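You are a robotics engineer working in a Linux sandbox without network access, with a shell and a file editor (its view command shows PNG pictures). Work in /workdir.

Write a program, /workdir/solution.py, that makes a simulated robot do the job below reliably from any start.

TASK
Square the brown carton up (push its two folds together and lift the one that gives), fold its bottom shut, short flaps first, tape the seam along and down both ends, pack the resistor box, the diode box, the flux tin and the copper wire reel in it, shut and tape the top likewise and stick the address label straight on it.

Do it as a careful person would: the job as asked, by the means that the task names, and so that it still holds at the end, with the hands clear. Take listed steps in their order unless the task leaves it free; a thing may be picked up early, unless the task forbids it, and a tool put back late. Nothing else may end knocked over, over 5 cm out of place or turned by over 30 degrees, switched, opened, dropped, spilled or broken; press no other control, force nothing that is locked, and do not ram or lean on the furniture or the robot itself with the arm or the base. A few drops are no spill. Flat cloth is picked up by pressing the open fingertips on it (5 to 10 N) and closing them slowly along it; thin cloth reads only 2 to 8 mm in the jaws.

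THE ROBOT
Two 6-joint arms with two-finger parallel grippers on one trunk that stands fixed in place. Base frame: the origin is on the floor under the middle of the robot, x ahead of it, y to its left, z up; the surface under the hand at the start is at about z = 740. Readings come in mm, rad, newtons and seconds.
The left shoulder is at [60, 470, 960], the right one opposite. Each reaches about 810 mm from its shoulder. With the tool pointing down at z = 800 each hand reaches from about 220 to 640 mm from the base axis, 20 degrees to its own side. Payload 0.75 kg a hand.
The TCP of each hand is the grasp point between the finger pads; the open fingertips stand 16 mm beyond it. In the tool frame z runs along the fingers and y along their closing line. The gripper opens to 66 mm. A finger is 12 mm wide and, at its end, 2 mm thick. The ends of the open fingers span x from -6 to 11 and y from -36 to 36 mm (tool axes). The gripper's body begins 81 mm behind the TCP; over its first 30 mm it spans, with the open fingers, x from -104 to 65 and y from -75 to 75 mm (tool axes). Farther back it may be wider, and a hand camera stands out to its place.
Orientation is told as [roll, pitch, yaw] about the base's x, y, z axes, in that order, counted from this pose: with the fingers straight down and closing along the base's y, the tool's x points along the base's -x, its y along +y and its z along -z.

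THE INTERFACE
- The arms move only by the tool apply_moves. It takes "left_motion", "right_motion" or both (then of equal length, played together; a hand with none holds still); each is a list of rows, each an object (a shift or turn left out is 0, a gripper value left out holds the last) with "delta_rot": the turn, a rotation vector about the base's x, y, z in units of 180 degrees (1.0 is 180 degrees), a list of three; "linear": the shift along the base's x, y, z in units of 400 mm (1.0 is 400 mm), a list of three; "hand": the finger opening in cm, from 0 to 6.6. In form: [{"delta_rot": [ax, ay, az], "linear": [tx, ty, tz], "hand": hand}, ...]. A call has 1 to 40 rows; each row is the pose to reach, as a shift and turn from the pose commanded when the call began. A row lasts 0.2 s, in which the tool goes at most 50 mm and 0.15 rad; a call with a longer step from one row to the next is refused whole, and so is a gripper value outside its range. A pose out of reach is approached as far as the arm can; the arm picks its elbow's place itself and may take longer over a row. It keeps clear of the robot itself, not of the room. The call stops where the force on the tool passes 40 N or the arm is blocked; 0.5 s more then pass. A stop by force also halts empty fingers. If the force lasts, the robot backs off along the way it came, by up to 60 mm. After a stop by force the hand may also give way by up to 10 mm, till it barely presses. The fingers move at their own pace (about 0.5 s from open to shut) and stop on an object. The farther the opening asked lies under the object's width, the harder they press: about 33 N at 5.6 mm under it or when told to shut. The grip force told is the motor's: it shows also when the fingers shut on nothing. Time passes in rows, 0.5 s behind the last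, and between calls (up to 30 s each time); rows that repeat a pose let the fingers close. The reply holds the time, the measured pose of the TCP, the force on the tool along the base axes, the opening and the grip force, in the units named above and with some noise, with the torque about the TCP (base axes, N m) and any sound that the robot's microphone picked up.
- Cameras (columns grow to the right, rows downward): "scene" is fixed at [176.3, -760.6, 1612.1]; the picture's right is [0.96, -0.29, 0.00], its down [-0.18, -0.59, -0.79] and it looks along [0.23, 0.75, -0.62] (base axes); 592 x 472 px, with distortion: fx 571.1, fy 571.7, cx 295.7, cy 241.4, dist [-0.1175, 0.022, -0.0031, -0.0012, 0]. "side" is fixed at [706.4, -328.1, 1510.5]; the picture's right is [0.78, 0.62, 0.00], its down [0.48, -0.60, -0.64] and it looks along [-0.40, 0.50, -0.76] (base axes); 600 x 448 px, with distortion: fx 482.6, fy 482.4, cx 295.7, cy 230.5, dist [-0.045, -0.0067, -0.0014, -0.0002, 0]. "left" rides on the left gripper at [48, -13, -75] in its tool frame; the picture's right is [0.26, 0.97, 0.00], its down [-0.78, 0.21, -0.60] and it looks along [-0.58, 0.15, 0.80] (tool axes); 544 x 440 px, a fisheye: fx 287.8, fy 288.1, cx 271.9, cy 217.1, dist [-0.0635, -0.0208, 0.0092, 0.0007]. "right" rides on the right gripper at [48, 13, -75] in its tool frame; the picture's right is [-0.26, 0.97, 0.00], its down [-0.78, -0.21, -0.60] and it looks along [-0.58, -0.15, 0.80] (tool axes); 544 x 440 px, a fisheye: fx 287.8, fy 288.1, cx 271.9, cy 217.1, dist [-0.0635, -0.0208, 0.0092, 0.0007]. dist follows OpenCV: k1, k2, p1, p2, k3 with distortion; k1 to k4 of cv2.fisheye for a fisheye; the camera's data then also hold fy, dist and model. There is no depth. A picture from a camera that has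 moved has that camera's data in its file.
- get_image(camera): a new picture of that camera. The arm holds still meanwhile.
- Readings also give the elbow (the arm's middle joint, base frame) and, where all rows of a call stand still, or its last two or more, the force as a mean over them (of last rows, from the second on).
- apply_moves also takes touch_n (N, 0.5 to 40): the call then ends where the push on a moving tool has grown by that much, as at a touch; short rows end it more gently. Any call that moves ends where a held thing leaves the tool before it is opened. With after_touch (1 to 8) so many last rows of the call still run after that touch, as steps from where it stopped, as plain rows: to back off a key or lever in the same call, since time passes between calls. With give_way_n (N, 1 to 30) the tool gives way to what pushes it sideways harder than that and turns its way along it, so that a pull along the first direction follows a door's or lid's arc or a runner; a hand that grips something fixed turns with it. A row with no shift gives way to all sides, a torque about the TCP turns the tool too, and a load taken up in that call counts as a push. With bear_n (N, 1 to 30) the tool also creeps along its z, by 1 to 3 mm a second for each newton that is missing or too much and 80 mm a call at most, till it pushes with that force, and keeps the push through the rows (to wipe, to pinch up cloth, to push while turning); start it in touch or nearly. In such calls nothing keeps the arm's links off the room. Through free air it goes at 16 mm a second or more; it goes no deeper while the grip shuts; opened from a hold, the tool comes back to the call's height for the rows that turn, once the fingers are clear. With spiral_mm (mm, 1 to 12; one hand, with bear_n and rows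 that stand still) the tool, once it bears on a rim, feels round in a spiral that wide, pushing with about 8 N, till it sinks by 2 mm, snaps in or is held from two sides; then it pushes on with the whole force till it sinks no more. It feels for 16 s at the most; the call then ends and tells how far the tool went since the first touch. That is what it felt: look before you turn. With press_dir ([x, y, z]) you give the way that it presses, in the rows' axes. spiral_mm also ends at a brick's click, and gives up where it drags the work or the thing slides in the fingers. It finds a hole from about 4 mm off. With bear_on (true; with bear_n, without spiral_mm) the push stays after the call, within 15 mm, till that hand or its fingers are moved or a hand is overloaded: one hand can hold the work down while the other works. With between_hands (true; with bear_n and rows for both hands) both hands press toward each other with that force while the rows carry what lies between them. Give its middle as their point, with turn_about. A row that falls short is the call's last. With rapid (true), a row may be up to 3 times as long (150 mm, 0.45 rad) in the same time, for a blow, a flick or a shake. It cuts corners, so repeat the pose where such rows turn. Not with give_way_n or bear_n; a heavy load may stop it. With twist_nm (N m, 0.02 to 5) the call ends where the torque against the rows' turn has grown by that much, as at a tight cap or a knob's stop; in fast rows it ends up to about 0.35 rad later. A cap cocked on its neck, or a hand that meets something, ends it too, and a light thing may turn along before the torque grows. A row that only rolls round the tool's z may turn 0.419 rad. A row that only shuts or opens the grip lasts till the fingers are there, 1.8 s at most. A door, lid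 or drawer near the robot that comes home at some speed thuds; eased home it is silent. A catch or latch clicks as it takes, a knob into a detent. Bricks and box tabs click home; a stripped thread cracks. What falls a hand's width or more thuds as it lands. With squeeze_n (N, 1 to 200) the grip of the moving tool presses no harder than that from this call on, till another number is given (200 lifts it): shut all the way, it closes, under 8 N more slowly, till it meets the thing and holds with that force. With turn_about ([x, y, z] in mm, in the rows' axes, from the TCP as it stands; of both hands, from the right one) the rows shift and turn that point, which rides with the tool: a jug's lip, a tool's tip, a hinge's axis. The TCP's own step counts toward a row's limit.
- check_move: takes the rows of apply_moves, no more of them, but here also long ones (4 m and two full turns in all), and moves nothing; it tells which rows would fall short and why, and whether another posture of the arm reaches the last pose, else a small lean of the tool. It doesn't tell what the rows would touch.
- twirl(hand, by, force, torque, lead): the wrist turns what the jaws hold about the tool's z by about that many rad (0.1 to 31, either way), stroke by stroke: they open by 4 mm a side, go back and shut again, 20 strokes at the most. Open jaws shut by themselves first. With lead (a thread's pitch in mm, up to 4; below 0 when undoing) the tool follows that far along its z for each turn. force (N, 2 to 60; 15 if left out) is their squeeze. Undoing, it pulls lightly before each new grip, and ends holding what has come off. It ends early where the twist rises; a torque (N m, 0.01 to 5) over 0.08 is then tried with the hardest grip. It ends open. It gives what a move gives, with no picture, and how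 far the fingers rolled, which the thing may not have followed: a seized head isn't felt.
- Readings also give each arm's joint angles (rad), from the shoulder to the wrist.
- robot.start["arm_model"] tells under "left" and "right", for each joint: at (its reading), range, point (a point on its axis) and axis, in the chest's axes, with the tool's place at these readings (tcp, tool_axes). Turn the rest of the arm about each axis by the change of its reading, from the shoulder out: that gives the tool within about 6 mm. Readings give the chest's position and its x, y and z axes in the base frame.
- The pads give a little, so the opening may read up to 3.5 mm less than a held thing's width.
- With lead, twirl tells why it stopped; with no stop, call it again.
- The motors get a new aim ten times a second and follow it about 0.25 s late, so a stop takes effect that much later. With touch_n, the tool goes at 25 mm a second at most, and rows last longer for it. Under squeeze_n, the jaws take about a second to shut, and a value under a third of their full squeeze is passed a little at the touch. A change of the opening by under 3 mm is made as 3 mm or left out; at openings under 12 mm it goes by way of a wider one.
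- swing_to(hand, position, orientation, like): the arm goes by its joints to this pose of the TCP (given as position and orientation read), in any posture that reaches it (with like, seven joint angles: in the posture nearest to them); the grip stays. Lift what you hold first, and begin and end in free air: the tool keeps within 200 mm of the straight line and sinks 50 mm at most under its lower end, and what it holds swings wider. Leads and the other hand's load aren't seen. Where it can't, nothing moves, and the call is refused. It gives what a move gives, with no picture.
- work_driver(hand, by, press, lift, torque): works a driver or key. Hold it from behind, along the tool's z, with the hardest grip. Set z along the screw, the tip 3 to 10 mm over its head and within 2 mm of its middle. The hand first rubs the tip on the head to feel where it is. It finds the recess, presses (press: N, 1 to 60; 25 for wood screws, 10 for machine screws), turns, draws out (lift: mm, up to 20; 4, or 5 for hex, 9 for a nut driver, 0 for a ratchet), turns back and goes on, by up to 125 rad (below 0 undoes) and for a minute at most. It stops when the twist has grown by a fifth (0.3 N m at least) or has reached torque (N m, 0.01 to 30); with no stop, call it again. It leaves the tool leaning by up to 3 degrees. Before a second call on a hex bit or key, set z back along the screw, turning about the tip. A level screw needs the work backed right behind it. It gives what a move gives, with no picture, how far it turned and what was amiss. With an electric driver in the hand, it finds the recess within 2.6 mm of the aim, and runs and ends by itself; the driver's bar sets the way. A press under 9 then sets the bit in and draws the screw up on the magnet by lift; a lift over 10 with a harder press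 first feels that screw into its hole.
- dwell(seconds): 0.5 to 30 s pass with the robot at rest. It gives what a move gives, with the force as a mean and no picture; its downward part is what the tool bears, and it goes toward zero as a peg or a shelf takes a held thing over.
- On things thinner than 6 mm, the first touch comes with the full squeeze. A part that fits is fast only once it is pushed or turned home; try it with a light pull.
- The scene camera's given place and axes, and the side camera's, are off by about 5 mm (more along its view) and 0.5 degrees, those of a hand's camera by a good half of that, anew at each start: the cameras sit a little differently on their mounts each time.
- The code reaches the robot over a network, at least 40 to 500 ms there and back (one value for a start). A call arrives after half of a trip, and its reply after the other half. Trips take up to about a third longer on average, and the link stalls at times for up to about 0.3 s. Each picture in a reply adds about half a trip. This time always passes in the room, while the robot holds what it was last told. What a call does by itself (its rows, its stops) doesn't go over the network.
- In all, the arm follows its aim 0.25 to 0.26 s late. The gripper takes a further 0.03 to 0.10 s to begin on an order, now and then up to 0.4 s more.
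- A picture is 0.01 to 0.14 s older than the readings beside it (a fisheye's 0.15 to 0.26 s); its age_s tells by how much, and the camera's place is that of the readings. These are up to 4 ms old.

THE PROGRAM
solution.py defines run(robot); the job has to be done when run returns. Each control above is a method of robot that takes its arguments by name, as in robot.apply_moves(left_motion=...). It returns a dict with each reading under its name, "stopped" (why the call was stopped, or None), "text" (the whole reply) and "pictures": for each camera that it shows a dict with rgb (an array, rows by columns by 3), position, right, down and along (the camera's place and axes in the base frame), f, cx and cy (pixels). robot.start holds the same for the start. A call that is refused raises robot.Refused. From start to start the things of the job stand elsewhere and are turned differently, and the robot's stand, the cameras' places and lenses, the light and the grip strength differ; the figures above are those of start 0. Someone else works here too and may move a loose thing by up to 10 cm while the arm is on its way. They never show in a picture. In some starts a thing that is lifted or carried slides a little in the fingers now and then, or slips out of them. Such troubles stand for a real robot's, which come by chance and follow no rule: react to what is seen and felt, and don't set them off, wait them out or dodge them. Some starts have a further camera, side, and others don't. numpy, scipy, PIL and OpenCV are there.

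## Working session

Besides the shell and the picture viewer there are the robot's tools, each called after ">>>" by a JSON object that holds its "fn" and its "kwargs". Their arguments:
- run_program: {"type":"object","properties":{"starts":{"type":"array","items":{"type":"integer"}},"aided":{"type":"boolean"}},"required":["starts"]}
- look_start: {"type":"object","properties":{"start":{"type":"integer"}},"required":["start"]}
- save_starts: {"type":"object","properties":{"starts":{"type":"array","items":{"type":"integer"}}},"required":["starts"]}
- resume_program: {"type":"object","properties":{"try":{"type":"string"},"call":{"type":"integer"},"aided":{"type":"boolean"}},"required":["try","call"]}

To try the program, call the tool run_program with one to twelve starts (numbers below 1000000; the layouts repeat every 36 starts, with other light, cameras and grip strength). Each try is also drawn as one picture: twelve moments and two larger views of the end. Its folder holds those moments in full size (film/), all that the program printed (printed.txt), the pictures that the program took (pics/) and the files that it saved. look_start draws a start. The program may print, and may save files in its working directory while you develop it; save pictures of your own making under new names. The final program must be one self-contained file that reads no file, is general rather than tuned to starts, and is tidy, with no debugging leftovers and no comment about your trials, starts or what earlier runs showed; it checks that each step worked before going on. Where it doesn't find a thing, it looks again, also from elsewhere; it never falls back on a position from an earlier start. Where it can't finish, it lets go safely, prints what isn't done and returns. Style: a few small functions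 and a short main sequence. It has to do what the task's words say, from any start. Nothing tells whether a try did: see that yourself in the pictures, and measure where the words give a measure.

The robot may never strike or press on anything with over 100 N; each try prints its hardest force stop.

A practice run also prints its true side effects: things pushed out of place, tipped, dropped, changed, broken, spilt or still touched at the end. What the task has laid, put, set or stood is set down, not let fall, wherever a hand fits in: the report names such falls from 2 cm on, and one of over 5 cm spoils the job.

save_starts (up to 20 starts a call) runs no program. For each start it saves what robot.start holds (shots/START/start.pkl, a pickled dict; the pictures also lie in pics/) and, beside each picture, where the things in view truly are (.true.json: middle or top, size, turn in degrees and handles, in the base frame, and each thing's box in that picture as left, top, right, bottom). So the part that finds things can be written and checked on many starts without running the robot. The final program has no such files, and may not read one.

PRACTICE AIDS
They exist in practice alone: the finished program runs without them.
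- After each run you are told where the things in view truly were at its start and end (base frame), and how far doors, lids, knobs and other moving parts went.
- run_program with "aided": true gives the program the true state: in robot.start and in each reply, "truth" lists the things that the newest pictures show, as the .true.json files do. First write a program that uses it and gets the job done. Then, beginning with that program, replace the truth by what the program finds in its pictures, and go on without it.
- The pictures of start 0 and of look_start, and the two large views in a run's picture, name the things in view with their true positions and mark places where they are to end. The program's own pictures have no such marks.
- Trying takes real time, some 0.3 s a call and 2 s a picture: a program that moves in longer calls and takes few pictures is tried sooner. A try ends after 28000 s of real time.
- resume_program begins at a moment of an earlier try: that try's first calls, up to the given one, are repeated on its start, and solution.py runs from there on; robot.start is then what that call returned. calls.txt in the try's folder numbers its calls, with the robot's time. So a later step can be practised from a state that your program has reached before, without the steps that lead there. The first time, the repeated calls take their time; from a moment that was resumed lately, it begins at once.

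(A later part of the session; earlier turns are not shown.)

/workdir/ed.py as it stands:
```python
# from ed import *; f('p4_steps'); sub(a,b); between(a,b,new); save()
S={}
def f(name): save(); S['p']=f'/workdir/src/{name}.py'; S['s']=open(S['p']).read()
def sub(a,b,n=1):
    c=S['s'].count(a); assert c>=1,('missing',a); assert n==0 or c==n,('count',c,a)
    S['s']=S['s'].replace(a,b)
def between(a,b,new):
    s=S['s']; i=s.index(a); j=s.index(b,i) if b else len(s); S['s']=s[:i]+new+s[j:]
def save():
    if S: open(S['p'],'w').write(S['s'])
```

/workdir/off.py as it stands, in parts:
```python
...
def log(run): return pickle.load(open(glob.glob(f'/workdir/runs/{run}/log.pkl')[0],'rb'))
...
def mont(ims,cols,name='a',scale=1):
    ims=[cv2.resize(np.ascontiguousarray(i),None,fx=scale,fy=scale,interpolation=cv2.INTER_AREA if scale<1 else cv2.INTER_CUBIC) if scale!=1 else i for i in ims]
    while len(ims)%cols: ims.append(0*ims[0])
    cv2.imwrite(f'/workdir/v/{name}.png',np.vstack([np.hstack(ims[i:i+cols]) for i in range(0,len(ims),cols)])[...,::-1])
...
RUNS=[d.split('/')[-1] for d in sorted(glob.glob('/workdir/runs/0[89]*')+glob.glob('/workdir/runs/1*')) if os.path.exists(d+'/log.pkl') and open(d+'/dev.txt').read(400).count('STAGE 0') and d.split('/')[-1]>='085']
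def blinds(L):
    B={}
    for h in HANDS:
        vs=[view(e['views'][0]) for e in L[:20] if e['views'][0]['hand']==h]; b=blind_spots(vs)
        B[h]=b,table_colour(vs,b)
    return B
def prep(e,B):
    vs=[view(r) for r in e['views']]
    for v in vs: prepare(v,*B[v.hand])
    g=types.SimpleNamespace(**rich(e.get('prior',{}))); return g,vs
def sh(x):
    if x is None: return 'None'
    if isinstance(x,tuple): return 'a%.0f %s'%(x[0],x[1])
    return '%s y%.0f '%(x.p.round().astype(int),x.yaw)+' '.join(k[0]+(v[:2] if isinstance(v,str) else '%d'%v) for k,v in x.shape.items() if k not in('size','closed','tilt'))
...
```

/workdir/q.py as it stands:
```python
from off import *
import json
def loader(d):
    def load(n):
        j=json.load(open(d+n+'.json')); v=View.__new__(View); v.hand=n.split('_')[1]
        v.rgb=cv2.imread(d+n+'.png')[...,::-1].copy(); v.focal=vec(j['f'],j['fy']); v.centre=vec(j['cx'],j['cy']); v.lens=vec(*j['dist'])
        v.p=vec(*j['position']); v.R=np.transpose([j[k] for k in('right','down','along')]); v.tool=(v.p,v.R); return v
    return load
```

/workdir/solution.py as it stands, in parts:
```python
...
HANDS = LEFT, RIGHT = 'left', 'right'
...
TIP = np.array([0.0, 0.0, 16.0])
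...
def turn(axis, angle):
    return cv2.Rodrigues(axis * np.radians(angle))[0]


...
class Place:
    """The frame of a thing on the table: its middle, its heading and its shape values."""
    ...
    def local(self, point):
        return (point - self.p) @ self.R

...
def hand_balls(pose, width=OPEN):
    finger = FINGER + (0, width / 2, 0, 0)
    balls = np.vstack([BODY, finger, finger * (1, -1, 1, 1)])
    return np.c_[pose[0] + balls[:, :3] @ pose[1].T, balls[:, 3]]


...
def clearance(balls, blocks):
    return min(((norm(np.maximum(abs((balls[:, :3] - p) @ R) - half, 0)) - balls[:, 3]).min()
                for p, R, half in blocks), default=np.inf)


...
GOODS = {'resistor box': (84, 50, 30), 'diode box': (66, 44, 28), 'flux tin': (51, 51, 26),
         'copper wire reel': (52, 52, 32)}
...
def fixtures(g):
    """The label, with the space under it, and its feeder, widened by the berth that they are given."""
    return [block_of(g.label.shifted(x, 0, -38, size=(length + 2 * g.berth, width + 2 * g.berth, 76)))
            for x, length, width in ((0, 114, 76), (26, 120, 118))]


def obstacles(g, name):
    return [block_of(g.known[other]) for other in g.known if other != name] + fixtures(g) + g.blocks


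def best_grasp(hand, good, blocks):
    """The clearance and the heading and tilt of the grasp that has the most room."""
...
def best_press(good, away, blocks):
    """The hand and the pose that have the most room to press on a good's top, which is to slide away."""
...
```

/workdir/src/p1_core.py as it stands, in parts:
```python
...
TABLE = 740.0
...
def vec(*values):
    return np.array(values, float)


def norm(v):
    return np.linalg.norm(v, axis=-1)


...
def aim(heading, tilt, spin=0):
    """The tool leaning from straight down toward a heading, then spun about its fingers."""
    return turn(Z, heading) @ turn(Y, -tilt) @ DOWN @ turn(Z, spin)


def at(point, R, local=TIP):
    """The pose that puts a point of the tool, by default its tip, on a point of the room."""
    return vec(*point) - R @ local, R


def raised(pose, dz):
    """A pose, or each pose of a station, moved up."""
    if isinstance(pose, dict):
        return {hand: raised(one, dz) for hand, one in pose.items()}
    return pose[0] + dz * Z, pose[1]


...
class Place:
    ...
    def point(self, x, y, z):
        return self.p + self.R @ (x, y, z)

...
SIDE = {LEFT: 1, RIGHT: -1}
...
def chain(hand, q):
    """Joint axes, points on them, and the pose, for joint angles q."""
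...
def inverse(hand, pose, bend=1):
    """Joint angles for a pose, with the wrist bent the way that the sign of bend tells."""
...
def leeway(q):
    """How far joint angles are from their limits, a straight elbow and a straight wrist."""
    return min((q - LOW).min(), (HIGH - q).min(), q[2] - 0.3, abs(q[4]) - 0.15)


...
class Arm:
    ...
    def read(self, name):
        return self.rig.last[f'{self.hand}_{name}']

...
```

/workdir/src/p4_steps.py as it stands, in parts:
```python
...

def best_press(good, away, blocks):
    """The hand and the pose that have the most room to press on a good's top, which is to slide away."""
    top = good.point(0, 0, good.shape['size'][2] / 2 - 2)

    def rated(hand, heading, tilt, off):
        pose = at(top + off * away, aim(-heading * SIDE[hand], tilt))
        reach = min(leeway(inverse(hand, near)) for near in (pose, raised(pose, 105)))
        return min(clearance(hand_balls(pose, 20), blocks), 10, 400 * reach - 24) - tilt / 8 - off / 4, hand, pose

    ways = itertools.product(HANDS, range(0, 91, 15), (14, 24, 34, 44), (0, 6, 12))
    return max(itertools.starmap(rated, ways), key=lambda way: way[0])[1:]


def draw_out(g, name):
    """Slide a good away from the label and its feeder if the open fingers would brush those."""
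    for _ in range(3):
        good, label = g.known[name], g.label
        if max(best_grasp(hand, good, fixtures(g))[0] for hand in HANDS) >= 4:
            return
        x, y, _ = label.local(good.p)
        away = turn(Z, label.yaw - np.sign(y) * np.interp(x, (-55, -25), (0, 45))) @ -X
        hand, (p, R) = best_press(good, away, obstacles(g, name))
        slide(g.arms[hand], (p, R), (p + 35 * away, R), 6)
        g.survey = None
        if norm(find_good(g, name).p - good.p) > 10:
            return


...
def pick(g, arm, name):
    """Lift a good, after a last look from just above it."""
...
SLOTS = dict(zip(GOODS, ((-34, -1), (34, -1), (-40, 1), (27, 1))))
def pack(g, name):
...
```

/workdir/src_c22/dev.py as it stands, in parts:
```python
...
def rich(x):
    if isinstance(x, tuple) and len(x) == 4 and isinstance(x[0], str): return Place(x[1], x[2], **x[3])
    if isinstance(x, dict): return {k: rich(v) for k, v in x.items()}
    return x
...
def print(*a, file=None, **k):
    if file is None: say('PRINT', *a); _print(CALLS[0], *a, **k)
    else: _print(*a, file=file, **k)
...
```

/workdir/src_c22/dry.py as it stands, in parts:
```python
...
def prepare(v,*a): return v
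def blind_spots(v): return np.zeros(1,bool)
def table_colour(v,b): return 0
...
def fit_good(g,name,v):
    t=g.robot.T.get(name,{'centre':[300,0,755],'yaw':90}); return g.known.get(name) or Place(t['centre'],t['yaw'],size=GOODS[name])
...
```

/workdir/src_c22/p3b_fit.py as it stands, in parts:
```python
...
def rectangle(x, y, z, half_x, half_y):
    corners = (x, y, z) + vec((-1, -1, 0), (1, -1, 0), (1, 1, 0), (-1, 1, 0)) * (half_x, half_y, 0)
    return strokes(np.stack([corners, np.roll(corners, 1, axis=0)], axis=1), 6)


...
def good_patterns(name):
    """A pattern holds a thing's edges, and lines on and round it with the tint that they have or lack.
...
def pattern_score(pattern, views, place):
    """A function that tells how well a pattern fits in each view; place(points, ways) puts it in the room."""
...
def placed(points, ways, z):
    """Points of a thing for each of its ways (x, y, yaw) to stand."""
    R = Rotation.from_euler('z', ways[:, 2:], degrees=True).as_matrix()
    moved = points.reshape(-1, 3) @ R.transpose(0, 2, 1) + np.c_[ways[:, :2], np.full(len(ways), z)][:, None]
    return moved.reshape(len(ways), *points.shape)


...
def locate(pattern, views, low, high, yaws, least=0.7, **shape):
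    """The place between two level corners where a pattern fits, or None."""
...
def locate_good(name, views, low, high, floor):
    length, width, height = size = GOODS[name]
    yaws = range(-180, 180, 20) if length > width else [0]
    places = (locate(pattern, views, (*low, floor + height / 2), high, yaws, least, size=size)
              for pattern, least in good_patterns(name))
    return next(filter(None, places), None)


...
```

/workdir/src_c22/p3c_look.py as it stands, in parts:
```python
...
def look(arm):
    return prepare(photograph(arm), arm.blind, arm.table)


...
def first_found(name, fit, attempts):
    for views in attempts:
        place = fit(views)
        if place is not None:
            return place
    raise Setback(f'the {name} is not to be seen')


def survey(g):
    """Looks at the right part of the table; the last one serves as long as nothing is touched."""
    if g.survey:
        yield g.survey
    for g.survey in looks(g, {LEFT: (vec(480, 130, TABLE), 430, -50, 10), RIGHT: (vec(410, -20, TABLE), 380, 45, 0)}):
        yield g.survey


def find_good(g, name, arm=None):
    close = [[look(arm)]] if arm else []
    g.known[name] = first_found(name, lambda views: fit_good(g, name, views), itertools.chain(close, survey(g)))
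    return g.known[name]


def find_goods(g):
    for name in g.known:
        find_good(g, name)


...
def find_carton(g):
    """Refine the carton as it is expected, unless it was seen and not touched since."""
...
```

```bash
cd /workdir && python3 - <<'E'
import cv2,numpy as np,glob
from q import *
d='runs/152_start4168/pics/'
ims=[]
for n in ('114_right','119_left','148_right','166_right','146_left','164_left'):
    a=cv2.imread(d+n+'.png')[...,::-1][:300,80:480].copy(); cv2.putText(a,n,(2,14),0,.5,(0,255,0),1); ims.append(a)
mont(ims,3)
E
sed -n 700,750p solution.py; sed -n 765,840p solution.py; sed -n 1011,1043p solution.py
```

```text
    return strokes(np.stack([corners, np.roll(corners, 1, axis=0)], axis=1), 6)


def circle(x, y, z, radius, first=0, last=360, count=24):
    angles = np.linspace(first, last, count + 1)
    points = (x, y, z) + radius * np.c_[cos(angles), sin(angles), 0 * angles]
    return np.stack([points[:-1], points[1:]], axis=1)


def good_patterns(name):
    """A pattern holds a thing's edges, and lines on and round it with the tint that they have or lack.

    Each comes with the score that it has to reach. A box that has fallen may show its plain bottom.
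    """
    (x, y, z), tint = vec(*GOODS[name]) / 2, dict(zip(GOODS, ('blue', 'red', 'yellow', 'black')))[name]
    if x == y:
        disc = [circle(0, 0, z, x)], [(circle(0, 0, z, x - 5), tint, True), (circle(0, 0, z, x + 6), tint, False)]
        return [(disc, 0.7)]
    top = ([rectangle(0, 0, z, x, y), rectangle(0, -0.24 * y, z, x - 3, 0.62 * y)],
           [(rectangle(0, 0, z, x - 1.5, y - 1.5), tint, True), (rectangle(x / 2, 0.7 * y, z, x / 3, 2), tint, True),
            (rectangle(0, -0.24 * y, z, x - 7, 0.4 * y), 'pale', True)])
    bottom = ([rectangle(0, 0, z, x, y)],
              [(rectangle(0, 0, z, x - 4, y - 4), tint, True), (rectangle(0, 0, z, x / 2, y / 4), tint, True),
               (rectangle(0, 0, z, x + 8, y + 8), tint, False)])
    return [(top, 0.7), (bottom, 1.1)]


LABEL = ([rectangle(0, 0, 0, 57, 38)],
         [(rectangle(0, 0, 0, 52, 33), 'pale', True), (rectangle(0, 0, 0, 62, 43), 'pale', False)])
SLITS = strokes([(-125, 35, 3), (-53, 35, 3), (53, 35, 3), (125, 35, 3)])
FLAT = ([rectangle(0, 0, 3, 127, 187), SLITS],
        [(SLITS, 'slit', True), (np.vstack([SLITS + 10 * Y, SLITS - 10 * Y, SLITS * (0.35, 1, 1)]), 'card', True)])
# The tape gun from above: its handle, the roll on its hub, and the roller.
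ROLLER = vec(142.5, -51.5, 0)
GUN = ([rectangle(-89, -18, 15, 64, 11), circle(39, 9.5, 25, 36), circle(39, 9.5, 25, 53),
        circle(*ROLLER + 27 * Z, 11)],
       [(rectangle(-89, -18, 18, 59, 6), 'red', True), (circle(39, 9.5, 25, 30), 'red', True),
        (circle(39, 9.5, 25, 45), 'orange', True)])
# The gun when it has fallen on its face: the plate hides most of the roll.
UPSET_GUN = ([rectangle(-89, 18, 15, 64, 11), circle(39, -9.5, 23, 53, -160, -20, 10),
              strokes([(-36, 33, 29), (-36, -23, 29)])],
             [(rectangle(-95, 18, 18, 53, 6), 'red', True), (circle(39, -9.5, 23, 45, -140, -40, 8), 'orange', True),
              (circle(39, 15, 29, 15), 'red', False)])
# The gun from below, as the hand that holds it sees it: the end of its plate, the handle and the roll.
HELD_GUN = ([strokes([(-36.3, -33, -29), (-36.3, 23, -29), (-36.3, -33, -25.5), (-36.3, 23, -25.5),
                      (-36.3, 23, -29), (0, 23, -29), (-152, -25, -10), (-152, -11, -10),
                      (-145, -7.2, -11), (-45, -7.2, -11), (-145, -28.8, -11), (-45, -28.8, -11)]),
             circle(39, 9.5, 26, 53, 125, 188, 8), circle(39, 9.5, -23, 53.3, 90, 135, 4)],
            [(rectangle(-96, -18, -13, 51, 7), 'maroon', True), (circle(39, 9.5, 18, 53, 120, 165, 4), 'orange', True),
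             (strokes([(-147, -3, -13), (-45, -3, -13), (-157, -25, -10), (-157, -11, -10)]), 'maroon', False)])

def pattern_score(pattern, views, place):
    """A function that tells how well a pattern fits in each view; place(points, ways) puts it in the room."""
    pieces, patches = np.vstack(pattern[0]), pattern[1]
    maps = [[tint_maps(view, *patch[1:]) for patch in patches] for view in views]

    def score(ways, level):
        edges, spots, rows = place(pieces, ways), [place(patch[0].mean(1), ways) for patch in patches], []
        for view, tints in zip(views, maps):
            found, in_view, _ = np.mean(on_edges(view, edges, level), axis=-1)
            colours = [sample(tint[level], view.pixels(points)).mean(1) for tint, points in zip(tints, spots)]
            rows.append(np.prod(colours, axis=0) ** (1 / len(colours)) * (0.3 + found / (in_view + 0.1)))
        return np.array(rows)
    return score


def best_of(score, ways, level, count):
    scores = np.hstack([score(some, level).sum(0) for some in np.array_split(ways, len(ways) // 500 + 1)])
    return ways[np.argsort(-scores)[:count]]


def search(score, ways, step, rounds):
    """Improve the best ways by trying others round each; a round gives the sharpness and how many are kept."""
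    rng = np.random.default_rng(0)
    for level, kept in rounds:
        best = best_of(score, ways, level, kept)[:, None]
        near = np.hstack([best, best + rng.normal(size=(len(best), 16 + 60 // kept, len(step))) * step * BLURS[level]])
        ways = near[range(len(best)), score(np.vstack(near), level).sum(0).reshape(len(best), -1).argmax(1)]
    return ways[0]


ROUNDS = (0, 40), (1, 40), (1, 20), (2, 10), (2, 5), (3, 2), (3, 1), (3, 1)


def round_about(way, spread, count):
    return np.vstack([way, way + np.random.default_rng(0).uniform(-1, 1, (count, len(way))) * spread])


def placed(points, ways, z):
    """Points of a thing for each of its ways (x, y, yaw) to stand."""
    R = Rotation.from_euler('z', ways[:, 2:], degrees=True).as_matrix()
    moved = points.reshape(-1, 3) @ R.transpose(0, 2, 1) + np.c_[ways[:, :2], np.full(len(ways), z)][:, None]
    return moved.reshape(len(ways), *points.shape)


def in_hand(points, ways):
    """Points of the gun in the tool frame, for each way (its angle, the TCP's place on it) to hold it."""
    R = Rotation.from_euler('y', ways[:, :1], degrees=True).as_matrix() @ DOWN
    return ((points.reshape(-1, 3) - ways[:, None, 1:]) @ R.transpose(0, 2, 1)).reshape(len(ways), *points.shape)


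def locate(pattern, views, low, high, yaws, least=0.7, **shape):
    """The place between two level corners where a pattern fits, or None."""
    score = pattern_score(pattern, views, lambda points, ways: placed(points, ways, low[2]))
    grid = np.mgrid[low[0]:high[0]:7, low[1]:high[1]:7, :1].reshape(3, -1).T
    ways = best_of(score, np.vstack([grid + (0, 0, yaw) for yaw in yaws]), 0, 1500)
    way = search(score, ways, vec(0.6, 0.6, np.ptp(yaws) ** 0.5 / 20), ROUNDS[1:])
    if score(way[None], 3).max() > least:
        return Place((*way[:2], low[2]), way[2], **shape)


def locate_good(name, views, low, high, floor):
    length, width, height = size = GOODS[name]
    yaws = range(-180, 180, 20) if length > width else [0]
    places = (locate(pattern, views, (*low, floor + height / 2), high, yaws, least, size=size)
              for pattern, least in good_patterns(name))
    return next(filter(None, places), None)


def fit_good(g, name, views):
    return locate_good(name, views, (230, -200), (720, 420), TABLE)


def fit_packed(g, name, views):
    return locate_good(name, views, g.carton.p[:2] - (100, 70), g.carton.p[:2] + (100, 70), TABLE + 8)


def first_found(name, fit, attempts):
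    for views in attempts:
        place = fit(views)
        if place is not None:
            return place
    raise Setback(f'the {name} is not to be seen')


def survey(g):
    """Looks at the right part of the table; the last one serves as long as nothing is touched."""
    if g.survey:
        yield g.survey
    for g.survey in looks(g, {LEFT: (vec(480, 130, TABLE), 430, -50, 10), RIGHT: (vec(410, -20, TABLE), 380, 45, 0)}):
        yield g.survey


def find_good(g, name, arm=None):
    close = [[look(arm)]] if arm else []
    g.known[name] = first_found(name, lambda views: fit_good(g, name, views), itertools.chain(close, survey(g)))
    return g.known[name]


def find_goods(g):
    for name in g.known:
        find_good(g, name)


def unpacked(g):
    """Strike off the goods that are seen in the carton, and return the rest."""
    views = next(looks(g, {LEFT: (find_carton(g).point(0, 0, -20), 260, -40, 0)}))
    g.known = {name: good for name, good in g.known.items() if not fit_packed(g, name, views)}
    return g.known
```

View /workdir/v/a.png

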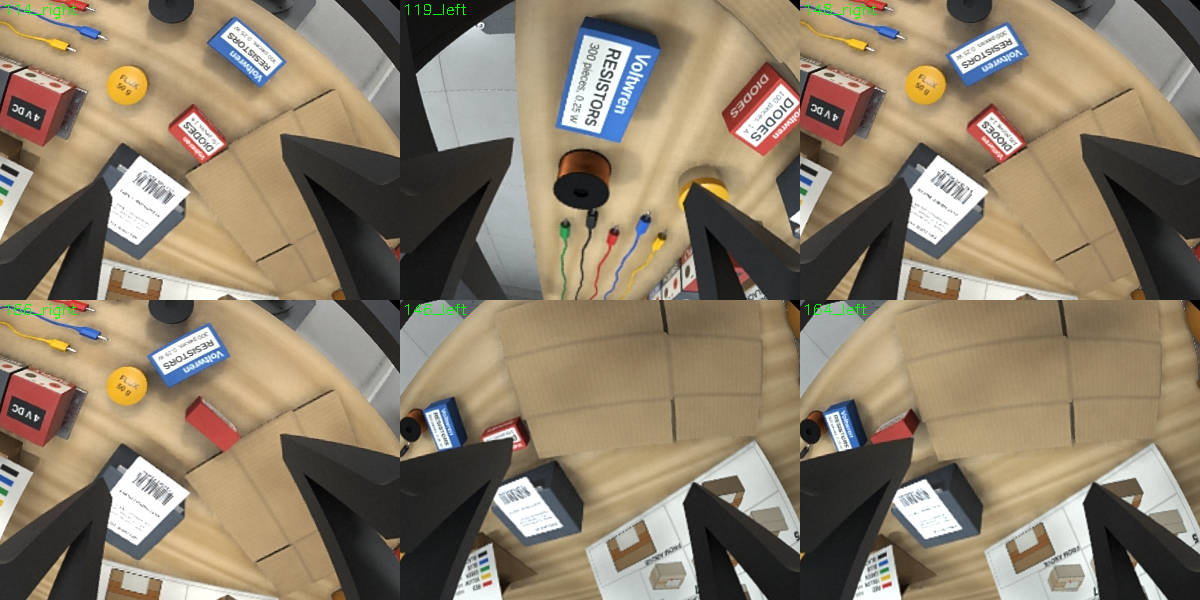

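```bash
cd /workdir && cat > t1.py <<'E'
from solution import *
import types
def mk(label,yaw,goods):
    g=types.SimpleNamespace(label=Place((*label,815),yaw+90),berth=0,blocks=[],known={})
    for n,(x,y,a) in goods.items(): g.known[n]=Place((x,y,740+GOODS[n][2]/2),a,size=GOODS[n])
    return g
def show(g,name):
    good,label=g.known[name],g.label
    x,y,_=label.local(good.p)
    away=turn(Z,label.yaw-np.sign(y)*np.interp(x,(-55,-25),(0,45)))@-X
    hand,(p,R)=best_press(good,away,obstacles(g,name))
    tip=p+R@TIP
    print('grasp room',[round(best_grasp(h,good,fixtures(g))[0],1) for h in HANDS],hand,'off',round((tip-good.p)@away,1),'spread',round(10*abs(R[:,1]@away),1),'tilt',round(np.degrees(np.arccos(-R[2,2]))),'z',R[:,2].round(2),'clear',round(clearance(hand_balls((p,R),20),obstacles(g,name)),1))
if __name__=='__main__':
    g=mk((549,-24),-100,{'diode box':(448,4,-107),'resistor box':(361,-62,-29),'flux tin':(433,-108,0),'copper wire reel':(314,-115,0)})
    show(g,'diode box')
    for dx in (-3,3):
        g.known['diode box'].p[0]+=dx; show(g,'diode box'); g.known['diode box'].p[0]-=dx
E
python3 t1.py; grep -n "4126" runs/14[5-7]_start4126/printed.txt | head -2; cat runs/147_start4126/dev.txt | head -30 | cut -c1-200
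```

```text
grasp room [np.float64(-9.1), np.float64(-8.8)] left off 0.0 spread 1.7 tilt 14 z [ 0.24  0.   -0.97] clear 40.2
grasp room [np.float64(-6.6), np.float64(-6.1)] left off 0.0 spread 1.7 tilt 14 z [ 0.24  0.   -0.97] clear 43.2
grasp room [np.float64(-11.4), np.float64(-11.5)] left off 0.0 spread 1.7 tilt 14 z [ 0.24  0.   -0.97] clear 37.3
69 STAGE 1 clear_table(g) t283
70    . clear_table/find_things/find_gun t289 l 412,477,957 e-52,35,41 F5,2,1 w66  
72 clear_table/find_things/find_gun gun TRUE 443,550,769 y0 t0 GOT 432,552,769 y1 f1 q121 0.6s
73    . clear_table/find_things/find_carton t294 l 470,324,1026 e-47,32,36 F-7,1,-4 w66  
74    . clear_table/find_things/find_carton t296 r 444,84,910 e-113,-8,89 F-4,-5,-1 w66  right hand out of reach, approached as far as the arm can: row 3 (row 3: the arm is stretched; short by 32.0 mm
75    . clear_table/find_things/find_carton t297 l 471,323,1027 e0,0,0 F2,1,-1 w66  
76    . clear_table/find_things/find_carton t298 r 441,81,907 e1,0,1 F8,10,0 w66  
76 PRINT find the things: a pose was out of reach
77    . clear_table/withdraw/release t299 l 471,323,1027 e0,0,0 F2,-1,0 w66  
78    . clear_table/withdraw/release t300 r 441,81,907 e0,0,0 F0,0,-1 w66  
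79    . clear_table/find_things/find_gun t302 l 338,508,994 e0,1,0 F5,1,1 w66  
81 clear_table/find_things/find_gun gun TRUE 443,550,769 y0 t0 GOT 432,552,769 y1 f1 q148 2.4s
82    . clear_table/find_things/find_carton t309 l 428,361,1061 e0,0,-1 F-5,2,-3 w66  
83    . clear_table/find_things/find_carton t312 r 332,76,999 e1,1,2 F5,8,2 w66  
87 clear_table/find_things/find_carton carton TRUE 440,270,746 y0 llying s2 c0 n0 f0 r0 l0 t1 GOT 437,274,745 y0 llying s2 c0 n0 f0 r0 l0 q69,89 0.8s
88    . clear_table/find_things/find_label t318 r 492,-63,997 e-2,-2,-2 F-6,-7,-3 w66  
90 clear_table/find_things/find_label label TRUE 545,-25,815 y0  GOT 542,-22,815 y0  q159 0.1s
91    . clear_table/find_things/find_label t322 r 477,-86,993 e0,-1,1 F7,8,2 w66  
93 clear_table/find_things/find_label label TRUE 545,-25,815 y0  GOT 541,-23,815 y0  q155 0.1s
94    . clear_table/find_things/find_good t326 l 409,216,1054 e-1,-1,-3 F-4,4,-2 w66  
95    . clear_table/find_things/find_good t328 r 380,-52,1020 e-1,1,-3 F-7,-9,-4 w66  
99 clear_table/find_things/find_good good resistor box TRUE 292,-30,755 y179  GOT 290,-28,755 y-180  q120,134 2.4s
99 clear_table/find_things/find_good good diode box TRUE 478,-29,754 y-114  GOT 475,-27,754 y-113  q14,115 2.5s
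99 clear_table/find_things/find_good good flux tin TRUE 416,-98,753 y-76  GOT 412,-95,753 y0  q23,208 0.2s
99 clear_table/find_things/find_good good copper wire reel TRUE 320,-96,756 y-90  GOT 318,-94,756 y0  q115,225 0.2s
99 clear_table/park/find_goods/find_good good resistor box TRUE 292,-30,755 y179  GOT 290,-28,755 y-180  q120,134 2.4s
99 clear_table/park/find_goods/find_good good diode box TRUE 478,-29,754 y-114  GOT 475,-27,754 y-113  q14,115 2.4s
99 clear_table/park/find_goods/find_good good flux tin TRUE 416,-98,753 y-76  GOT 412,-95,753 y0  q23,208 0.2s
99 clear_table/park/find_goods/find_good good copper wire reel TRUE 320,-96,756 y-90  GOT 318,-94,756 y0  q115,225 0.2s
100    . clear_table/park/draw_out/slide t344 l 332,430,1078 e-2,0,2 F5,-1,3 w66  
```

```bash
cd /workdir && sed -n 439,475p solution.py; sed -n 650,680p solution.py; sed -n 1145,1160p solution.py; grep -n "GOODS\|fit_good\|fit_packed\|locate_good\|good_patterns\|g.known = \|\.known\b" solution.py | cut -c1-130 | head -50; grep -n "fit_good\|fit_packed\|locate_good\|good_patterns\|find_good" src/dev.py | cut -c1-160; sed -n 1,16p off.py | cut -c1-160
```

```text
class View:
    """A picture of a hand's camera, with the place that it was truly taken from."""

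    def __init__(self, hand, q, picture):
        self.hand, self.q, self.rgb = hand, q, picture['rgb']
        self.focal, self.centre = vec(picture['f'], picture['fy']), vec(picture['cx'], picture['cy'])
        self.lens = vec(*picture['dist'])
        axes = Rotation.from_matrix(np.transpose([picture[k] for k in ('right', 'down', 'along')]))
        p, R = forward(hand, q)
        self.on_tool = R.T @ (picture['position'] - p), R.T @ axes.as_matrix()

    def correct(self, offsets, mount):
        p, R = self.tool = forward(self.hand, self.q + offsets)
        self.p = p + R @ (self.on_tool[0] + mount[:3])
        self.R = R @ cv2.Rodrigues(mount[3:])[0] @ self.on_tool[1]
        return self

    def pixels(self, points):
        c = (points - self.p) @ self.R
        out = np.hypot(c[..., 0], c[..., 1]) + 1e-9
        angle = np.minimum(np.arctan2(out, c[..., 2]), 1.4)
        bent = angle * np.polyval([*self.lens[::-1], 1], angle * angle)
        return c[..., :2] * (bent / out)[..., None] * self.focal + self.centre

    def rays(self, pixels):
        """Unit directions in the camera's axes."""
        flat = cv2.fisheye.undistortPoints(((pixels - self.centre) / self.focal)[None], np.eye(3), self.lens)[0]
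        rays = np.c_[flat, np.ones(len(flat))]
        return rays / norm(rays)[:, None]


def photograph(arm):
    arm.rig.wait(0.5)
    arm.rig.call('get_image', camera=arm.hand)
    return View(arm.hand, arm.joints(), arm.rig.last['pictures'][arm.hand]).correct(arm.offsets, arm.mount)


def blind_spots(views):
    """Where a hand's pictures never show anything but its own black fingers and their rim."""
    brightest = np.max([cv2.blur(view.rgb[..., 1], (3, 3)) for view in views], axis=0)
    dark = brightest < 0.45 * np.sort(brightest, axis=None)[-30000]
    return cv2.dilate(np.uint8(dark), np.ones((7, 7))) > 0


def table_colour(views, blind):
    spots = np.mgrid[300:640:10, -130:580:10, TABLE:TABLE + 1].reshape(3, -1).T
    found = np.vstack([sample(hues(view) * ~blind[..., None], view.pixels(spots)) for view in views])
    return np.median(found[found[:, 2] > 3], axis=0)


def prepare(view, blind, table):
    """Give a view its edges, from much blurred to sharp: their strength at twice their angle, and 1 if not blind."""
    view.blind, view.hues = blind, hues(view) - np.float32(table)
    dx, dy = (cv2.Sobel(view.hues, -1, *order) for order in ((1, 0), (0, 1)))
    power = (dx * dx + dy * dy).sum(2)
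    usual = blurred(power, 3) + 8 * np.median(power[~blind])
    edges = np.dstack([(dy * dy - dx * dx).sum(2), -2 * (dx * dy).sum(2), usual]) * (~blind / usual)[..., None]
    view.edges = [blurred(edges, sigma) for sigma in BLURS]
    return view


def tint_maps(view, tint, wanted):
    """How much each pixel has a tint, or lacks it, from much blurred to sharp."""
    middle, spread = TINTS[tint]
    like = np.exp(-norm((view.hues - middle) / spread) ** 4 / 4)
    return [blurred((like if wanted else 1 - like) * ~view.blind, sigma) for sigma in BLURS]


def calibrate(g):
    views = []
    for hand, poses in CALIBRATION.items():
        for pose in poses:
            g.travel({hand: (vec(*pose[:3]), aim(*pose[3:]))}, OPEN)
            views.append(photograph(g.arms[hand]))
    errors, share = fit_errors(views)
    require(share > 0.25, 'the pictures do not agree')
    for arm, error in zip(g.arms.values(), errors):
        own = [view for view in views if view.hand == arm.hand]
        arm.offsets, arm.mount = np.split(error, 2)
        arm.blind = blind_spots(own)
        arm.table = table_colour(own, arm.blind)
        arm.anchor()


366:        self.known, self.holding, self.sounds, self.berth = {}, set(), '', 0
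541:GOODS = {'resistor box': (84, 50, 30), 'diode box': (66, 44, 28), 'flux tin': (51, 51, 26),
709:def good_patterns(name):
714:    (x, y, z), tint = vec(*GOODS[name]) / 2, dict(zip(GOODS, ('blue', 'red', 'yellow', 'black')))[name]
825:def locate_good(name, views, low, high, floor):
826:    length, width, height = size = GOODS[name]
829:              for pattern, least in good_patterns(name))
833:def fit_good(g, name, views):
834:    return locate_good(name, views, (230, -200), (720, 420), TABLE)
837:def fit_packed(g, name, views):
838:    return locate_good(name, views, g.carton.p[:2] - (100, 70), g.carton.p[:2] + (100, 70), TABLE + 8)
1029:    g.known[name] = first_found(name, lambda views: fit_good(g, name, views), itertools.chain(close, survey(g)))
1030:    return g.known[name]
1034:    for name in g.known:
1041:    g.known = {name: good for name, good in g.known.items() if not fit_packed(g, name, views)}
1042:    return g.known
1182:    return [block_of(g.known[other]) for other in g.known if other != name] + fixtures(g) + g.blocks
1226:        good, label = g.known[name], g.label
1262:    least = min(0, best_grasp(arm.hand, g.known[name], obstacles(g, name))[0]) - 4
1264:        before = g.known[name]
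1316:    good = g.known[name]
1342:    good, others = g.known[name], obstacles(g, name)
1358:    g.corner = np.min([find_good(g, name).p for name in GOODS], axis=0) * (1, 1, 0) - (48, 50, 0)
1365:        for other in sorted(GOODS, key=lambda name: norm(g.known[name].p[:2] - toward)):
1366:            if all([park(g, name) for name in GOODS if is_awkward(g, name)]):
1830:SLOTS = dict(zip(GOODS, ((-34, -1), (34, -1), (-40, 1), (27, 1))))
1834:    (length, width, height), (x, side), box = GOODS[name], SLOTS[name], find_carton(g)
1845:        return min(best_grasp(LEFT, g.known[name], obstacles(g, name))[0], 2)
1850:        name = max(g.known, key=room)
# offline helpers: from off import *
import sys,pickle,glob,time,numpy as np
np.set_printoptions(precision=1,suppress=True,linewidth=170)
for f in ('p1_core','p2_camera','p3_find','p3b_fit'): exec(compile(open(f'/workdir/src/{f}.py').read(),f,'exec'))
def log(run): return pickle.load(open(glob.glob(f'/workdir/runs/{run}/log.pkl')[0],'rb'))
def view(r):
    v=View(r['hand'],r['q'],r['picture']).correct(r['offsets'],r['mount']); v.rec=r; return v
def rich(x):
    if isinstance(x,tuple) and len(x)==4 and isinstance(x[0],str): return Place(x[1],x[2],**x[3])
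    if isinstance(x,dict): return {k:rich(v) for k,v in x.items()}
    return x
def mont(ims,cols,name='a',scale=1):
    ims=[cv2.resize(np.ascontiguousarray(i),None,fx=scale,fy=scale,interpolation=cv2.INTER_AREA if scale<1 else cv2.INTER_CUBIC) if scale!=1 else i for i in ims
    while len(ims)%cols: ims.append(0*ims[0])
    cv2.imwrite(f'/workdir/v/{name}.png',np.vstack([np.hstack(ims[i:i+cols]) for i in range(0,len(ims),cols)])[...,::-1])
def line(im,v,a,b,col=(0,255,0),s=1):
```

```bash
cd /workdir && python3 - <<'E'
from ed import *
import glob
for n in ('p3_find','p3b_fit','p3c_look','p4_steps'):
    s=open(f'src/{n}.py').read()
    print(n,[k for k in ('def good_patterns','def locate_good','def fit_good','def find_good(','def best_press','def pack(') if k in s])
E
grep -n "fit_\|first_found" src/dev.py | cut -c1-200 | head; ls -d runs/*/log.pkl | tail -5 | tr '\n' ' '; ls runs/*/log.pkl | wc -l; python3 - <<'E'
import pickle
L=pickle.load(open('/workdir/runs/147_start4126/log.pkl','rb'))
print(type(L),len(L)); 
from collections import Counter
print(Counter(tuple(sorted(r)) if isinstance(r,dict) else type(r) for r in L).most_common(4))
E
sed -n 16,40p off.py | cut -c1-200
```

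```text
p3_find []
p3b_fit ['def good_patterns', 'def locate_good', 'def fit_good']
p3c_look ['def find_good(']
p4_steps ['def best_press', 'def pack(']
101:    real, true = globals().get('fit_' + kind), globals()['true_' + kind]
109:    globals()['fit_' + kind] = fit
runs/142_start4120/log.pkl runs/143_start4118/log.pkl runs/144_start4120/log.pkl runs/146_start4126/log.pkl runs/147_start4126/log.pkl 196
<class 'list'> 16
[(('T', 'args', 'call', 'got', 'kind', 'prior', 'true', 'views', 'where'), 16)]
def line(im,v,a,b,col=(0,255,0),s=1):
    P=v.pixels(np.linspace(a,b,12)); cv2.polylines(im,[np.int32(((P+.5)*s-.5)*16)],False,col,1,cv2.LINE_AA,4)
def ortho(v,G,z,hx,hy,s=1):
    u,w=np.meshgrid(np.arange(-hx,hx,1/s)+.5/s,np.arange(hy,-hy,-1/s)-.5/s)
    return sample(v.rgb,v.pixels(G.p+np.stack([u,w,0*u+z],-1)@G.R.T)).copy()
import types,os
RUNS=[d.split('/')[-1] for d in sorted(glob.glob('/workdir/runs/0[89]*')+glob.glob('/workdir/runs/1*')) if os.path.exists(d+'/log.pkl') and open(d+'/dev.txt').read(400).count('STAGE 0') and d.split('/
def blinds(L):
    B={}
    for h in HANDS:
        vs=[view(e['views'][0]) for e in L[:20] if e['views'][0]['hand']==h]; b=blind_spots(vs)
        B[h]=b,table_colour(vs,b)
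    return B
def prep(e,B):
    vs=[view(r) for r in e['views']]
    for v in vs: prepare(v,*B[v.hand])
    g=types.SimpleNamespace(**rich(e.get('prior',{}))); return g,vs
def sh(x):
    if x is None: return 'None'
    if isinstance(x,tuple): return 'a%.0f %s'%(x[0],x[1])
    return '%s y%.0f '%(x.p.round().astype(int),x.yaw)+' '.join(k[0]+(v[:2] if isinstance(v,str) else '%d'%v) for k,v in x.shape.items() if k not in('size','closed','tilt'))
def draw(im,v,pieces,col,s=1):
    for P in v.pixels(pieces): cv2.polylines(im,[np.int32(((P+.5)*s-.5)*16)],False,col,1,cv2.LINE_AA,4)
def drawbox(im,v,box,col,s=1):
    pl=carton_plates(box.shape); pc=in_sight(box.local(v.p),strokes(edges_of(pl)),pl); draw(im,v,box.p+pc@box.R.T,col,s)
```

```bash
cd /workdir && sed -n 96,112p src/dev.py | cut -c1-200; grep -n "def true_good\|def true_packed" -A4 src/dev.py | cut -c1-200; python3 - <<'E'
from ed import *
f('p3b_fit')
sub('def good_patterns(name):','def good_patterns(name, size):')
sub("A box that has fallen may show its plain bottom.","A box that has fallen may show a side or its bottom.")
sub("vec(*GOODS[name]) / 2, dict(zip","vec(*size) / 2, dict(zip")
sub("""        return [(disc, 0.7)]
""","""        return [(disc, 0.7)]
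    if y < z:
        rims = [(rectangle(0, 0, z, x - 3, y - 3), tint, True), (rectangle(0, 0, z, x + 8, y + 8), tint, False)]
        return [(([rectangle(0, 0, z, x, y)], rims), 1.0)]
""")
sub("""def locate_good(name, views, low, high, floor):
    length, width, height = size = GOODS[name]""","""def locate_good(name, size, views, low, high, floor):
    length, width, height = size""")
sub("in good_patterns(name))","in good_patterns(name, size))")
sub("""def fit_good(g, name, views):
    return locate_good(name, views,""","""def fit_good(name, size, views):
    return locate_good(name, size, views,""")
sub("""    return locate_good(name, views, g.carton.p[:2] - (100, 70), g.carton.p[:2] + (100, 70), TABLE + 8)""",
"""    middle = g.carton.p[:2]
    return locate_good(name, g.known[name].shape['size'], views, middle - (100, 70), middle + (100, 70), TABLE + 8)""")
f('p3c_look')
between('def find_good(g, name, arm=None):','def find_goods(g):','''def find_good(g, name, arm=None):
    """Look for a good as it lay last, and then in the same pictures for a box that has rolled over."""
    length, width, height = size = g.known[name].shape['size'] if name in g.known else GOODS[name]
    sizes = [size, (length, height, width)] if length > width else [size]
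    series = itertools.tee(itertools.chain([[look(arm)]] if arm else [], survey(g)))
    attempts = ((size, views) for size, pictures in zip(sizes, series) for views in pictures)
    g.known[name] = first_found(name, lambda attempt: fit_good(name, *attempt), attempts)
    return g.known[name]


''')
f('p4_steps')
sub("""    (length, width, height), (x, side), box = GOODS[name], SLOTS[name], find_carton(g)
    pick(g, g.left, name)
""","""    (x, side), box = SLOTS[name], find_carton(g)
    pick(g, g.left, name)
    length, width, height = g.known[name].shape['size']
""")
between('def best_press(good, away, blocks):','def draw_out(g, name):','''def best_press(good, away, blocks):
    """The hand and the pose to press on a good's top and slide it away, with a fingertip far back lest it tip."""
    top = good.point(0, 0, good.shape['size'][2] / 2 - 2)

    def rated(hand, heading, tilt, off):
        pose = at(top + off * away, aim(-heading * SIDE[hand], tilt))
        reach = min(leeway(inverse(hand, near)) for near in (pose, raised(pose, 105)))
        back = min(10 * abs(pose[1][:, 1] @ away) - off, 12)
        return min(clearance(hand_balls(pose, 20), blocks), 8, 400 * reach - 24) - tilt / 8 + back / 2, hand, pose

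    ways = itertools.product(HANDS, range(0, 91, 15), (14, 24, 34, 44), (-4, 0, 4, 8, 12))
    return max(itertools.starmap(rated, ways), key=lambda way: way[0])[1:]


''')
save()
E
python3 mk.py final && cat >> t1.py <<'E'
    for nm,pos in (('diode box',(478,-29,-114)),('diode box',(485,-25,-90)),('diode box',(470,10,-30)),('resistor box',(465,-20,-80)),('flux tin',(480,-20,0)),('copper wire reel',(478,-50,0)),('flux tin',(500,50,0))):
        g=mk((545,-25),-90,{nm:pos}); print(nm,pos,end=' '); show(g,nm)
E
sed -i 's/round(best_grasp(h,good,fixtures(g))\[0\],1)/round(float(best_grasp(h,good,fixtures(g))[0]),1)/' t1.py; python3 t1.py
```

```text
    if not t: return None, T
    c, h = (vec(*t['centre']) - p) @ R, (vec(*t['handles'][0]) - p) @ R; d = c - h
    a = np.degrees(np.arctan2(d[2], -d[0])); b = np.degrees(np.arcsin(d[1] / norm(d)) - np.arctan2(17, 93))
    return (a, c + gun_axes(a) @ turn(Z, b) @ (142.5, -51.5, 0)), T
def wrap(kind):
    real, true = globals().get('fit_' + kind), globals()['true_' + kind]
    def fit(g, *a):
        views = a[-1] if isinstance(a[-1], list) else [a[-1]]; prior = plain(dict(seen=g.seen, carton=g.carton, known=g.known, gun=g.gun, grip=g.grip, label=g.label))
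        t0 = time.process_time(); got = real(g, *a) if kind in REAL else None; dt = time.process_time() - t0
        t, T = true(g, *a) if AIDED[0] else (None, {})
        LOG.append(dict(kind=kind, args=a[:-1], views=[v.record for v in views], prior=prior, true=plain(t), T=T, got=plain(got), where=whence(), call=CALLS[0]))
        say(whence(), kind, *a[:-1], 'TRUE', show(t), *(['GOT', show(got), 'q' + I(100 * np.array(QUALITY)), '%.1fs' % dt] if kind in REAL else []))
        return got if kind in REAL else t
    globals()['fit_' + kind] = fit
true_packed, true_stuck = true_good, true_label
for kind in ('carton', 'good', 'label', 'gun', 'grip', 'packed', 'stuck'): wrap(kind)
_print = print
85:def true_good(g, name, views):
86-    T = truths(g, views, lambda T: name in T); t = T.get(name)
87-    return t and Place(t['centre'], t['yaw'], size=GOODS[name]), T
88-def true_label(g, views):
89-    T = truths(g, views, lambda T: 'address label' in T); t = T.get('address label')
grasp room [-9.1, -8.8] left off -4.0 spread 9.1 tilt 14 z [ 0.06 -0.23 -0.97] clear 18.8
grasp room [-6.6, -6.1] left off -4.0 spread 9.1 tilt 14 z [ 0.06 -0.23 -0.97] clear 21.4
grasp room [-11.4, -11.5] left off -4.0 spread 9.1 tilt 14 z [ 0.06 -0.23 -0.97] clear 16.2
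diode box (478, -29, -114) grasp room [-81.4, -15.6] right off 0.0 spread 0.0 tilt 24 z [ 0.41  0.   -0.91] clear 9.4
diode box (485, -25, -90) grasp room [-22.3, -15.6] left off 8.0 spread 2.6 tilt 24 z [ 0.39 -0.11 -0.91] clear 7.4
diode box (470, 10, -30) grasp room [11.5, -81.4] left off -4.0 spread 7.1 tilt 24 z [ 0.29 -0.29 -0.91] clear 7.2
resistor box (465, -20, -80) grasp room [-16.3, -15.0] right off -4.0 spread 2.6 tilt 14 z [ 0.23  0.06 -0.97] clear 10.4
flux tin (480, -20, 0) grasp room [2.8, 2.2] right off 0.0 spread 0.0 tilt 24 z [ 0.41  0.   -0.91] clear 7.4
copper wire reel (478, -50, 0) grasp room [-4.0, 11.0] right off 0.0 spread 0.0 tilt 24 z [ 0.41  0.   -0.91] clear 9.4
flux tin (500, 50, 0) grasp room [12.0, -15.0] left off -4.0 spread 8.7 tilt 14 z [ 0.06 -0.23 -0.97] clear 14.1
```

```bash
cd /workdir && sed -i "s/for kind in ('carton', 'good', 'label'/for kind in ('carton', 'label'/" src/dev.py && cat > t2.py <<'E'
from q import *
import multiprocessing as mp
def best(name,views,low=(230,-200),high=(720,420)):
    l,w,h=GOODS[name]; size=(l,h,w); (pat,_),=good_patterns(name,size)
    pl=locate(pat,views,(*low,TABLE+w/2),high,range(-180,180,20),0,size=size)
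    sc=pattern_score(pat,views,lambda p,ways: placed(p,ways,TABLE+w/2))(vec(*pl.p[:2],pl.yaw)[None],3)[:,0]
    return pl,sc
def neg(run):
    L=log(run); B=blinds(L); out=[]
    es=[e for e in L if e['kind']=='good' and e['args'][0] in('diode box','resistor box')]
    for e in es[::max(1,len(es)//3)][:3]:
        g,vs=prep(e,B); pl,sc=best(e['args'][0],vs); t=rich(e['got'])
        out.append((round(float(sc.max()),2),e['args'][0][:5],len(vs),pl.p[:2].round().tolist(),None if t is None else round(float(norm(t.p[:2]-pl.p[:2]))),run))
    return out
if __name__=='__main__':
    d='runs/152_start4168/pics/'; load=loader(d); B={}
    for h in HANDS:
        vs=[load(f.split('/')[-1][:-4]) for f in sorted(glob.glob(d+f'*_{h}.png'))[1:12]]; b=blind_spots(vs); B[h]=b,table_colour(vs,b)
    for n in '164_left 166_right 171_left 173_right 178_left 180_right'.split():
        v=load(n); prepare(v,*B[v.hand]); pl,sc=best('diode box',[v]); print(n,sh(pl),sc.round(2).tolist())
    with mp.Pool(8) as P: R=sum(P.map(neg,RUNS[-24:]),[])
    R.sort(reverse=True); print(len(R))
    for r in R[:8]: print(r)
    print([r for r in R if r[4] is None or r[4]>45][:6])
E
nproc; time timeout 400 python3 t2.py
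```

```text
2
164_left [414  12 762] y-97  [0.84]
166_right [428  34 762] y79  [1.61]
171_left [407  22 762] y83  [1.78]
173_right [434  33 762] y-99  [1.61]
178_left [415   0 762] y-98  [1.09]
180_right [428  40 762] y-98  [1.33]
72
(1.26, 'resis', 2, [317.0, 44.0], 18, '127_start4063')
(1.16, 'resis', 2, [311.0, 34.0], 13, '121_start3009')
(1.13, 'resis', 2, [310.0, 32.0], 14, '127_start4053')
(1.13, 'diode', 2, [488.0, -182.0], 253, '127_start4063')
(1.1, 'diode', 2, [486.0, -188.0], 259, '127_start4064')
(1.09, 'resis', 2, [346.0, -20.0], 25, '121_start3015')
(1.08, 'diode', 2, [483.0, -179.0], 257, '142_start4118')
(1.07, 'resis', 2, [297.0, 14.0], 14, '121_start3010')
[(1.13, 'diode', 2, [488.0, -182.0], 253, '127_start4063'), (1.1, 'diode', 2, [486.0, -188.0], 259, '127_start4064'), (1.08, 'diode', 2, [483.0, -179.0], 257, '142_start4118'), (0.94, 'diode', 2, [542.0, -171.0], 207, '121_start3012'), (0.65, 'diode', 2, [513.0, -200.0], 181, '121_start3016'), (0.38, 'diode', 2, [509.0, -172.0], 158, '121_start3007')]
real	1m8.517s
user	2m3.899s
sys	0m2.259s
```

```bash
cd /workdir && python3 - <<'E'
from ed import *
f('p3b_fit'); sub("rims), 1.0)]","rims), 1.3)]"); save()
E
python3 mk.py final && awk 'length>120' solution.py | wc -l && cp solution.py final_v9.py
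```

```text
0
```

>>> {"fn": "resume_program", "kwargs": {"try": "152_start4168", "call": 136}}

```text
start 4168: the program ran to its end; ended at 1959 s after 820 calls; force stops 0; side effects: none; picture: runs/153_start4168/film.png
truly, at the start (base frame, mm): resistor box middle [319.0, -6.0, 755.0], turned -98.0 degrees; brown carton inside top [459.0, 326.0, 818.0], turned -114.0 degrees; diode box middle [448.0, 4.0, 754.0], turned -107.0 degrees; flux tin middle [433.0, -108.0, 753.0], turned 84.0 degrees; copper wire reel middle [314.0, -115.0, 756.0], turned -93.0 degrees; address label middle [549.0, -24.0, 815.0], turned -100.0 degrees; brown carton back bottom flap middle [358.0, 207.0, 751.0], turned to 0.0 degrees (shut 90.0, open 0.0); brown carton front bottom flap middle [418.0, 344.0, 742.0], turned to 0.0 degrees (shut 90.0, open 0.0); brown carton left bottom flap middle [436.0, 375.0, 748.0], turned to 0.0 degrees (shut 90.0, open 0.0); brown carton right bottom flap middle [348.0, 173.0, 744.0], turned to -0.0 degrees (shut 90.0, open 0.0); brown carton back wall middle [440.0, 171.0, 751.0], turned to 178.0 degrees (shut 90.0, open 0.0); blue banana plug middle [391.0, -189.0, 746.0], turned 90.0 degrees; black banana plug middle [329.0, -192.0, 746.0], turned 90.0 degrees; brown carton left wall middle [514.0, 341.0, 748.0], turned to 2.0 degrees (shut 90.0, open 0.0); label feeder middle [575.0, -28.0, 777.0], turned -100.0 degrees; brown carton right wall middle [426.0, 139.0, 744.0], turned to 2.0 degrees (shut 90.0, open 0.0)
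truly, at the end (base frame, mm): brown carton middle [427.0, 129.0, 792.0], turned -145.0 degrees; resistor box middle [377.0, 148.0, 761.0], turned -53.0 degrees; brown carton inside top [383.0, 192.0, 748.0], turned -145.0 degrees; diode box middle [429.0, 176.0, 768.0], turned -52.0 degrees; flux tin middle [321.0, 201.0, 760.0], turned -104.0 degrees; copper wire reel middle [370.0, 235.0, 762.0], turned 120.0 degrees; address label middle [401.0, 163.0, 845.0], turned -54.0 degrees; green banana plug middle [298.0, -225.0, 746.0], turned 90.0 degrees; red banana plug middle [360.0, -227.0, 746.0], turned 90.0 degrees; black banana plug middle [329.0, -192.0, 746.0], turned 90.0 degrees; blue banana plug middle [391.0, -189.0, 746.0], turned 90.0 degrees; yellow banana plug middle [422.0, -223.0, 746.0], turned 90.0 degrees; brown carton back top flap middle [356.0, 220.0, 843.0], turned to 90.2 degrees (shut 90.0, open 0.0); brown carton left top flap middle [442.0, 232.0, 834.0], turned to 98.3 degrees (shut 90.0, open 0.0); brown carton back wall middle [334.0, 251.0, 792.0], turned to 92.6 degrees (shut 90.0, open 0.0); red tape gun middle [447.0, 538.0, 769.0], turned 0.0 degrees
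truly, parts that move: brown carton back bottom flap turns from 90 (shut) to 0 (open) degrees: 0 at the start, -7.5 to 90.6 on the way, 90 at the end; brown carton front bottom flap turns from 90 (shut) to 0 (open) degrees: 0 at the start, -1.5 to 90.5 on the way, 90 at the end; brown carton left bottom flap turns from 90 (shut) to 0 (open) degrees: 0 at the start, 0 to 164.2 on the way, 89.7 at the end; brown carton right bottom flap turns from 90 (shut) to 0 (open) degrees: -0 at the start, -0 to 166.8 on the way, 89.7 at the end; brown carton back wall turns from 90 (shut) to 0 (open) degrees: 178 at the start, 45 to 178 on the way, 92.6 at the end; brown carton left wall turns from 90 (shut) to 0 (open) degrees: 2 at the start, 2 to 135 on the way, 87.4 at the end; brown carton right wall turns from 90 (shut) to 0 (open) degrees: 2 at the start, 2 to 135 on the way, 87.4 at the end; brown carton back top flap turns from 90 (shut) to 0 (open) degrees: 0 at the start, -96.6 to 90.6 on the way, 90.2 at the end
```

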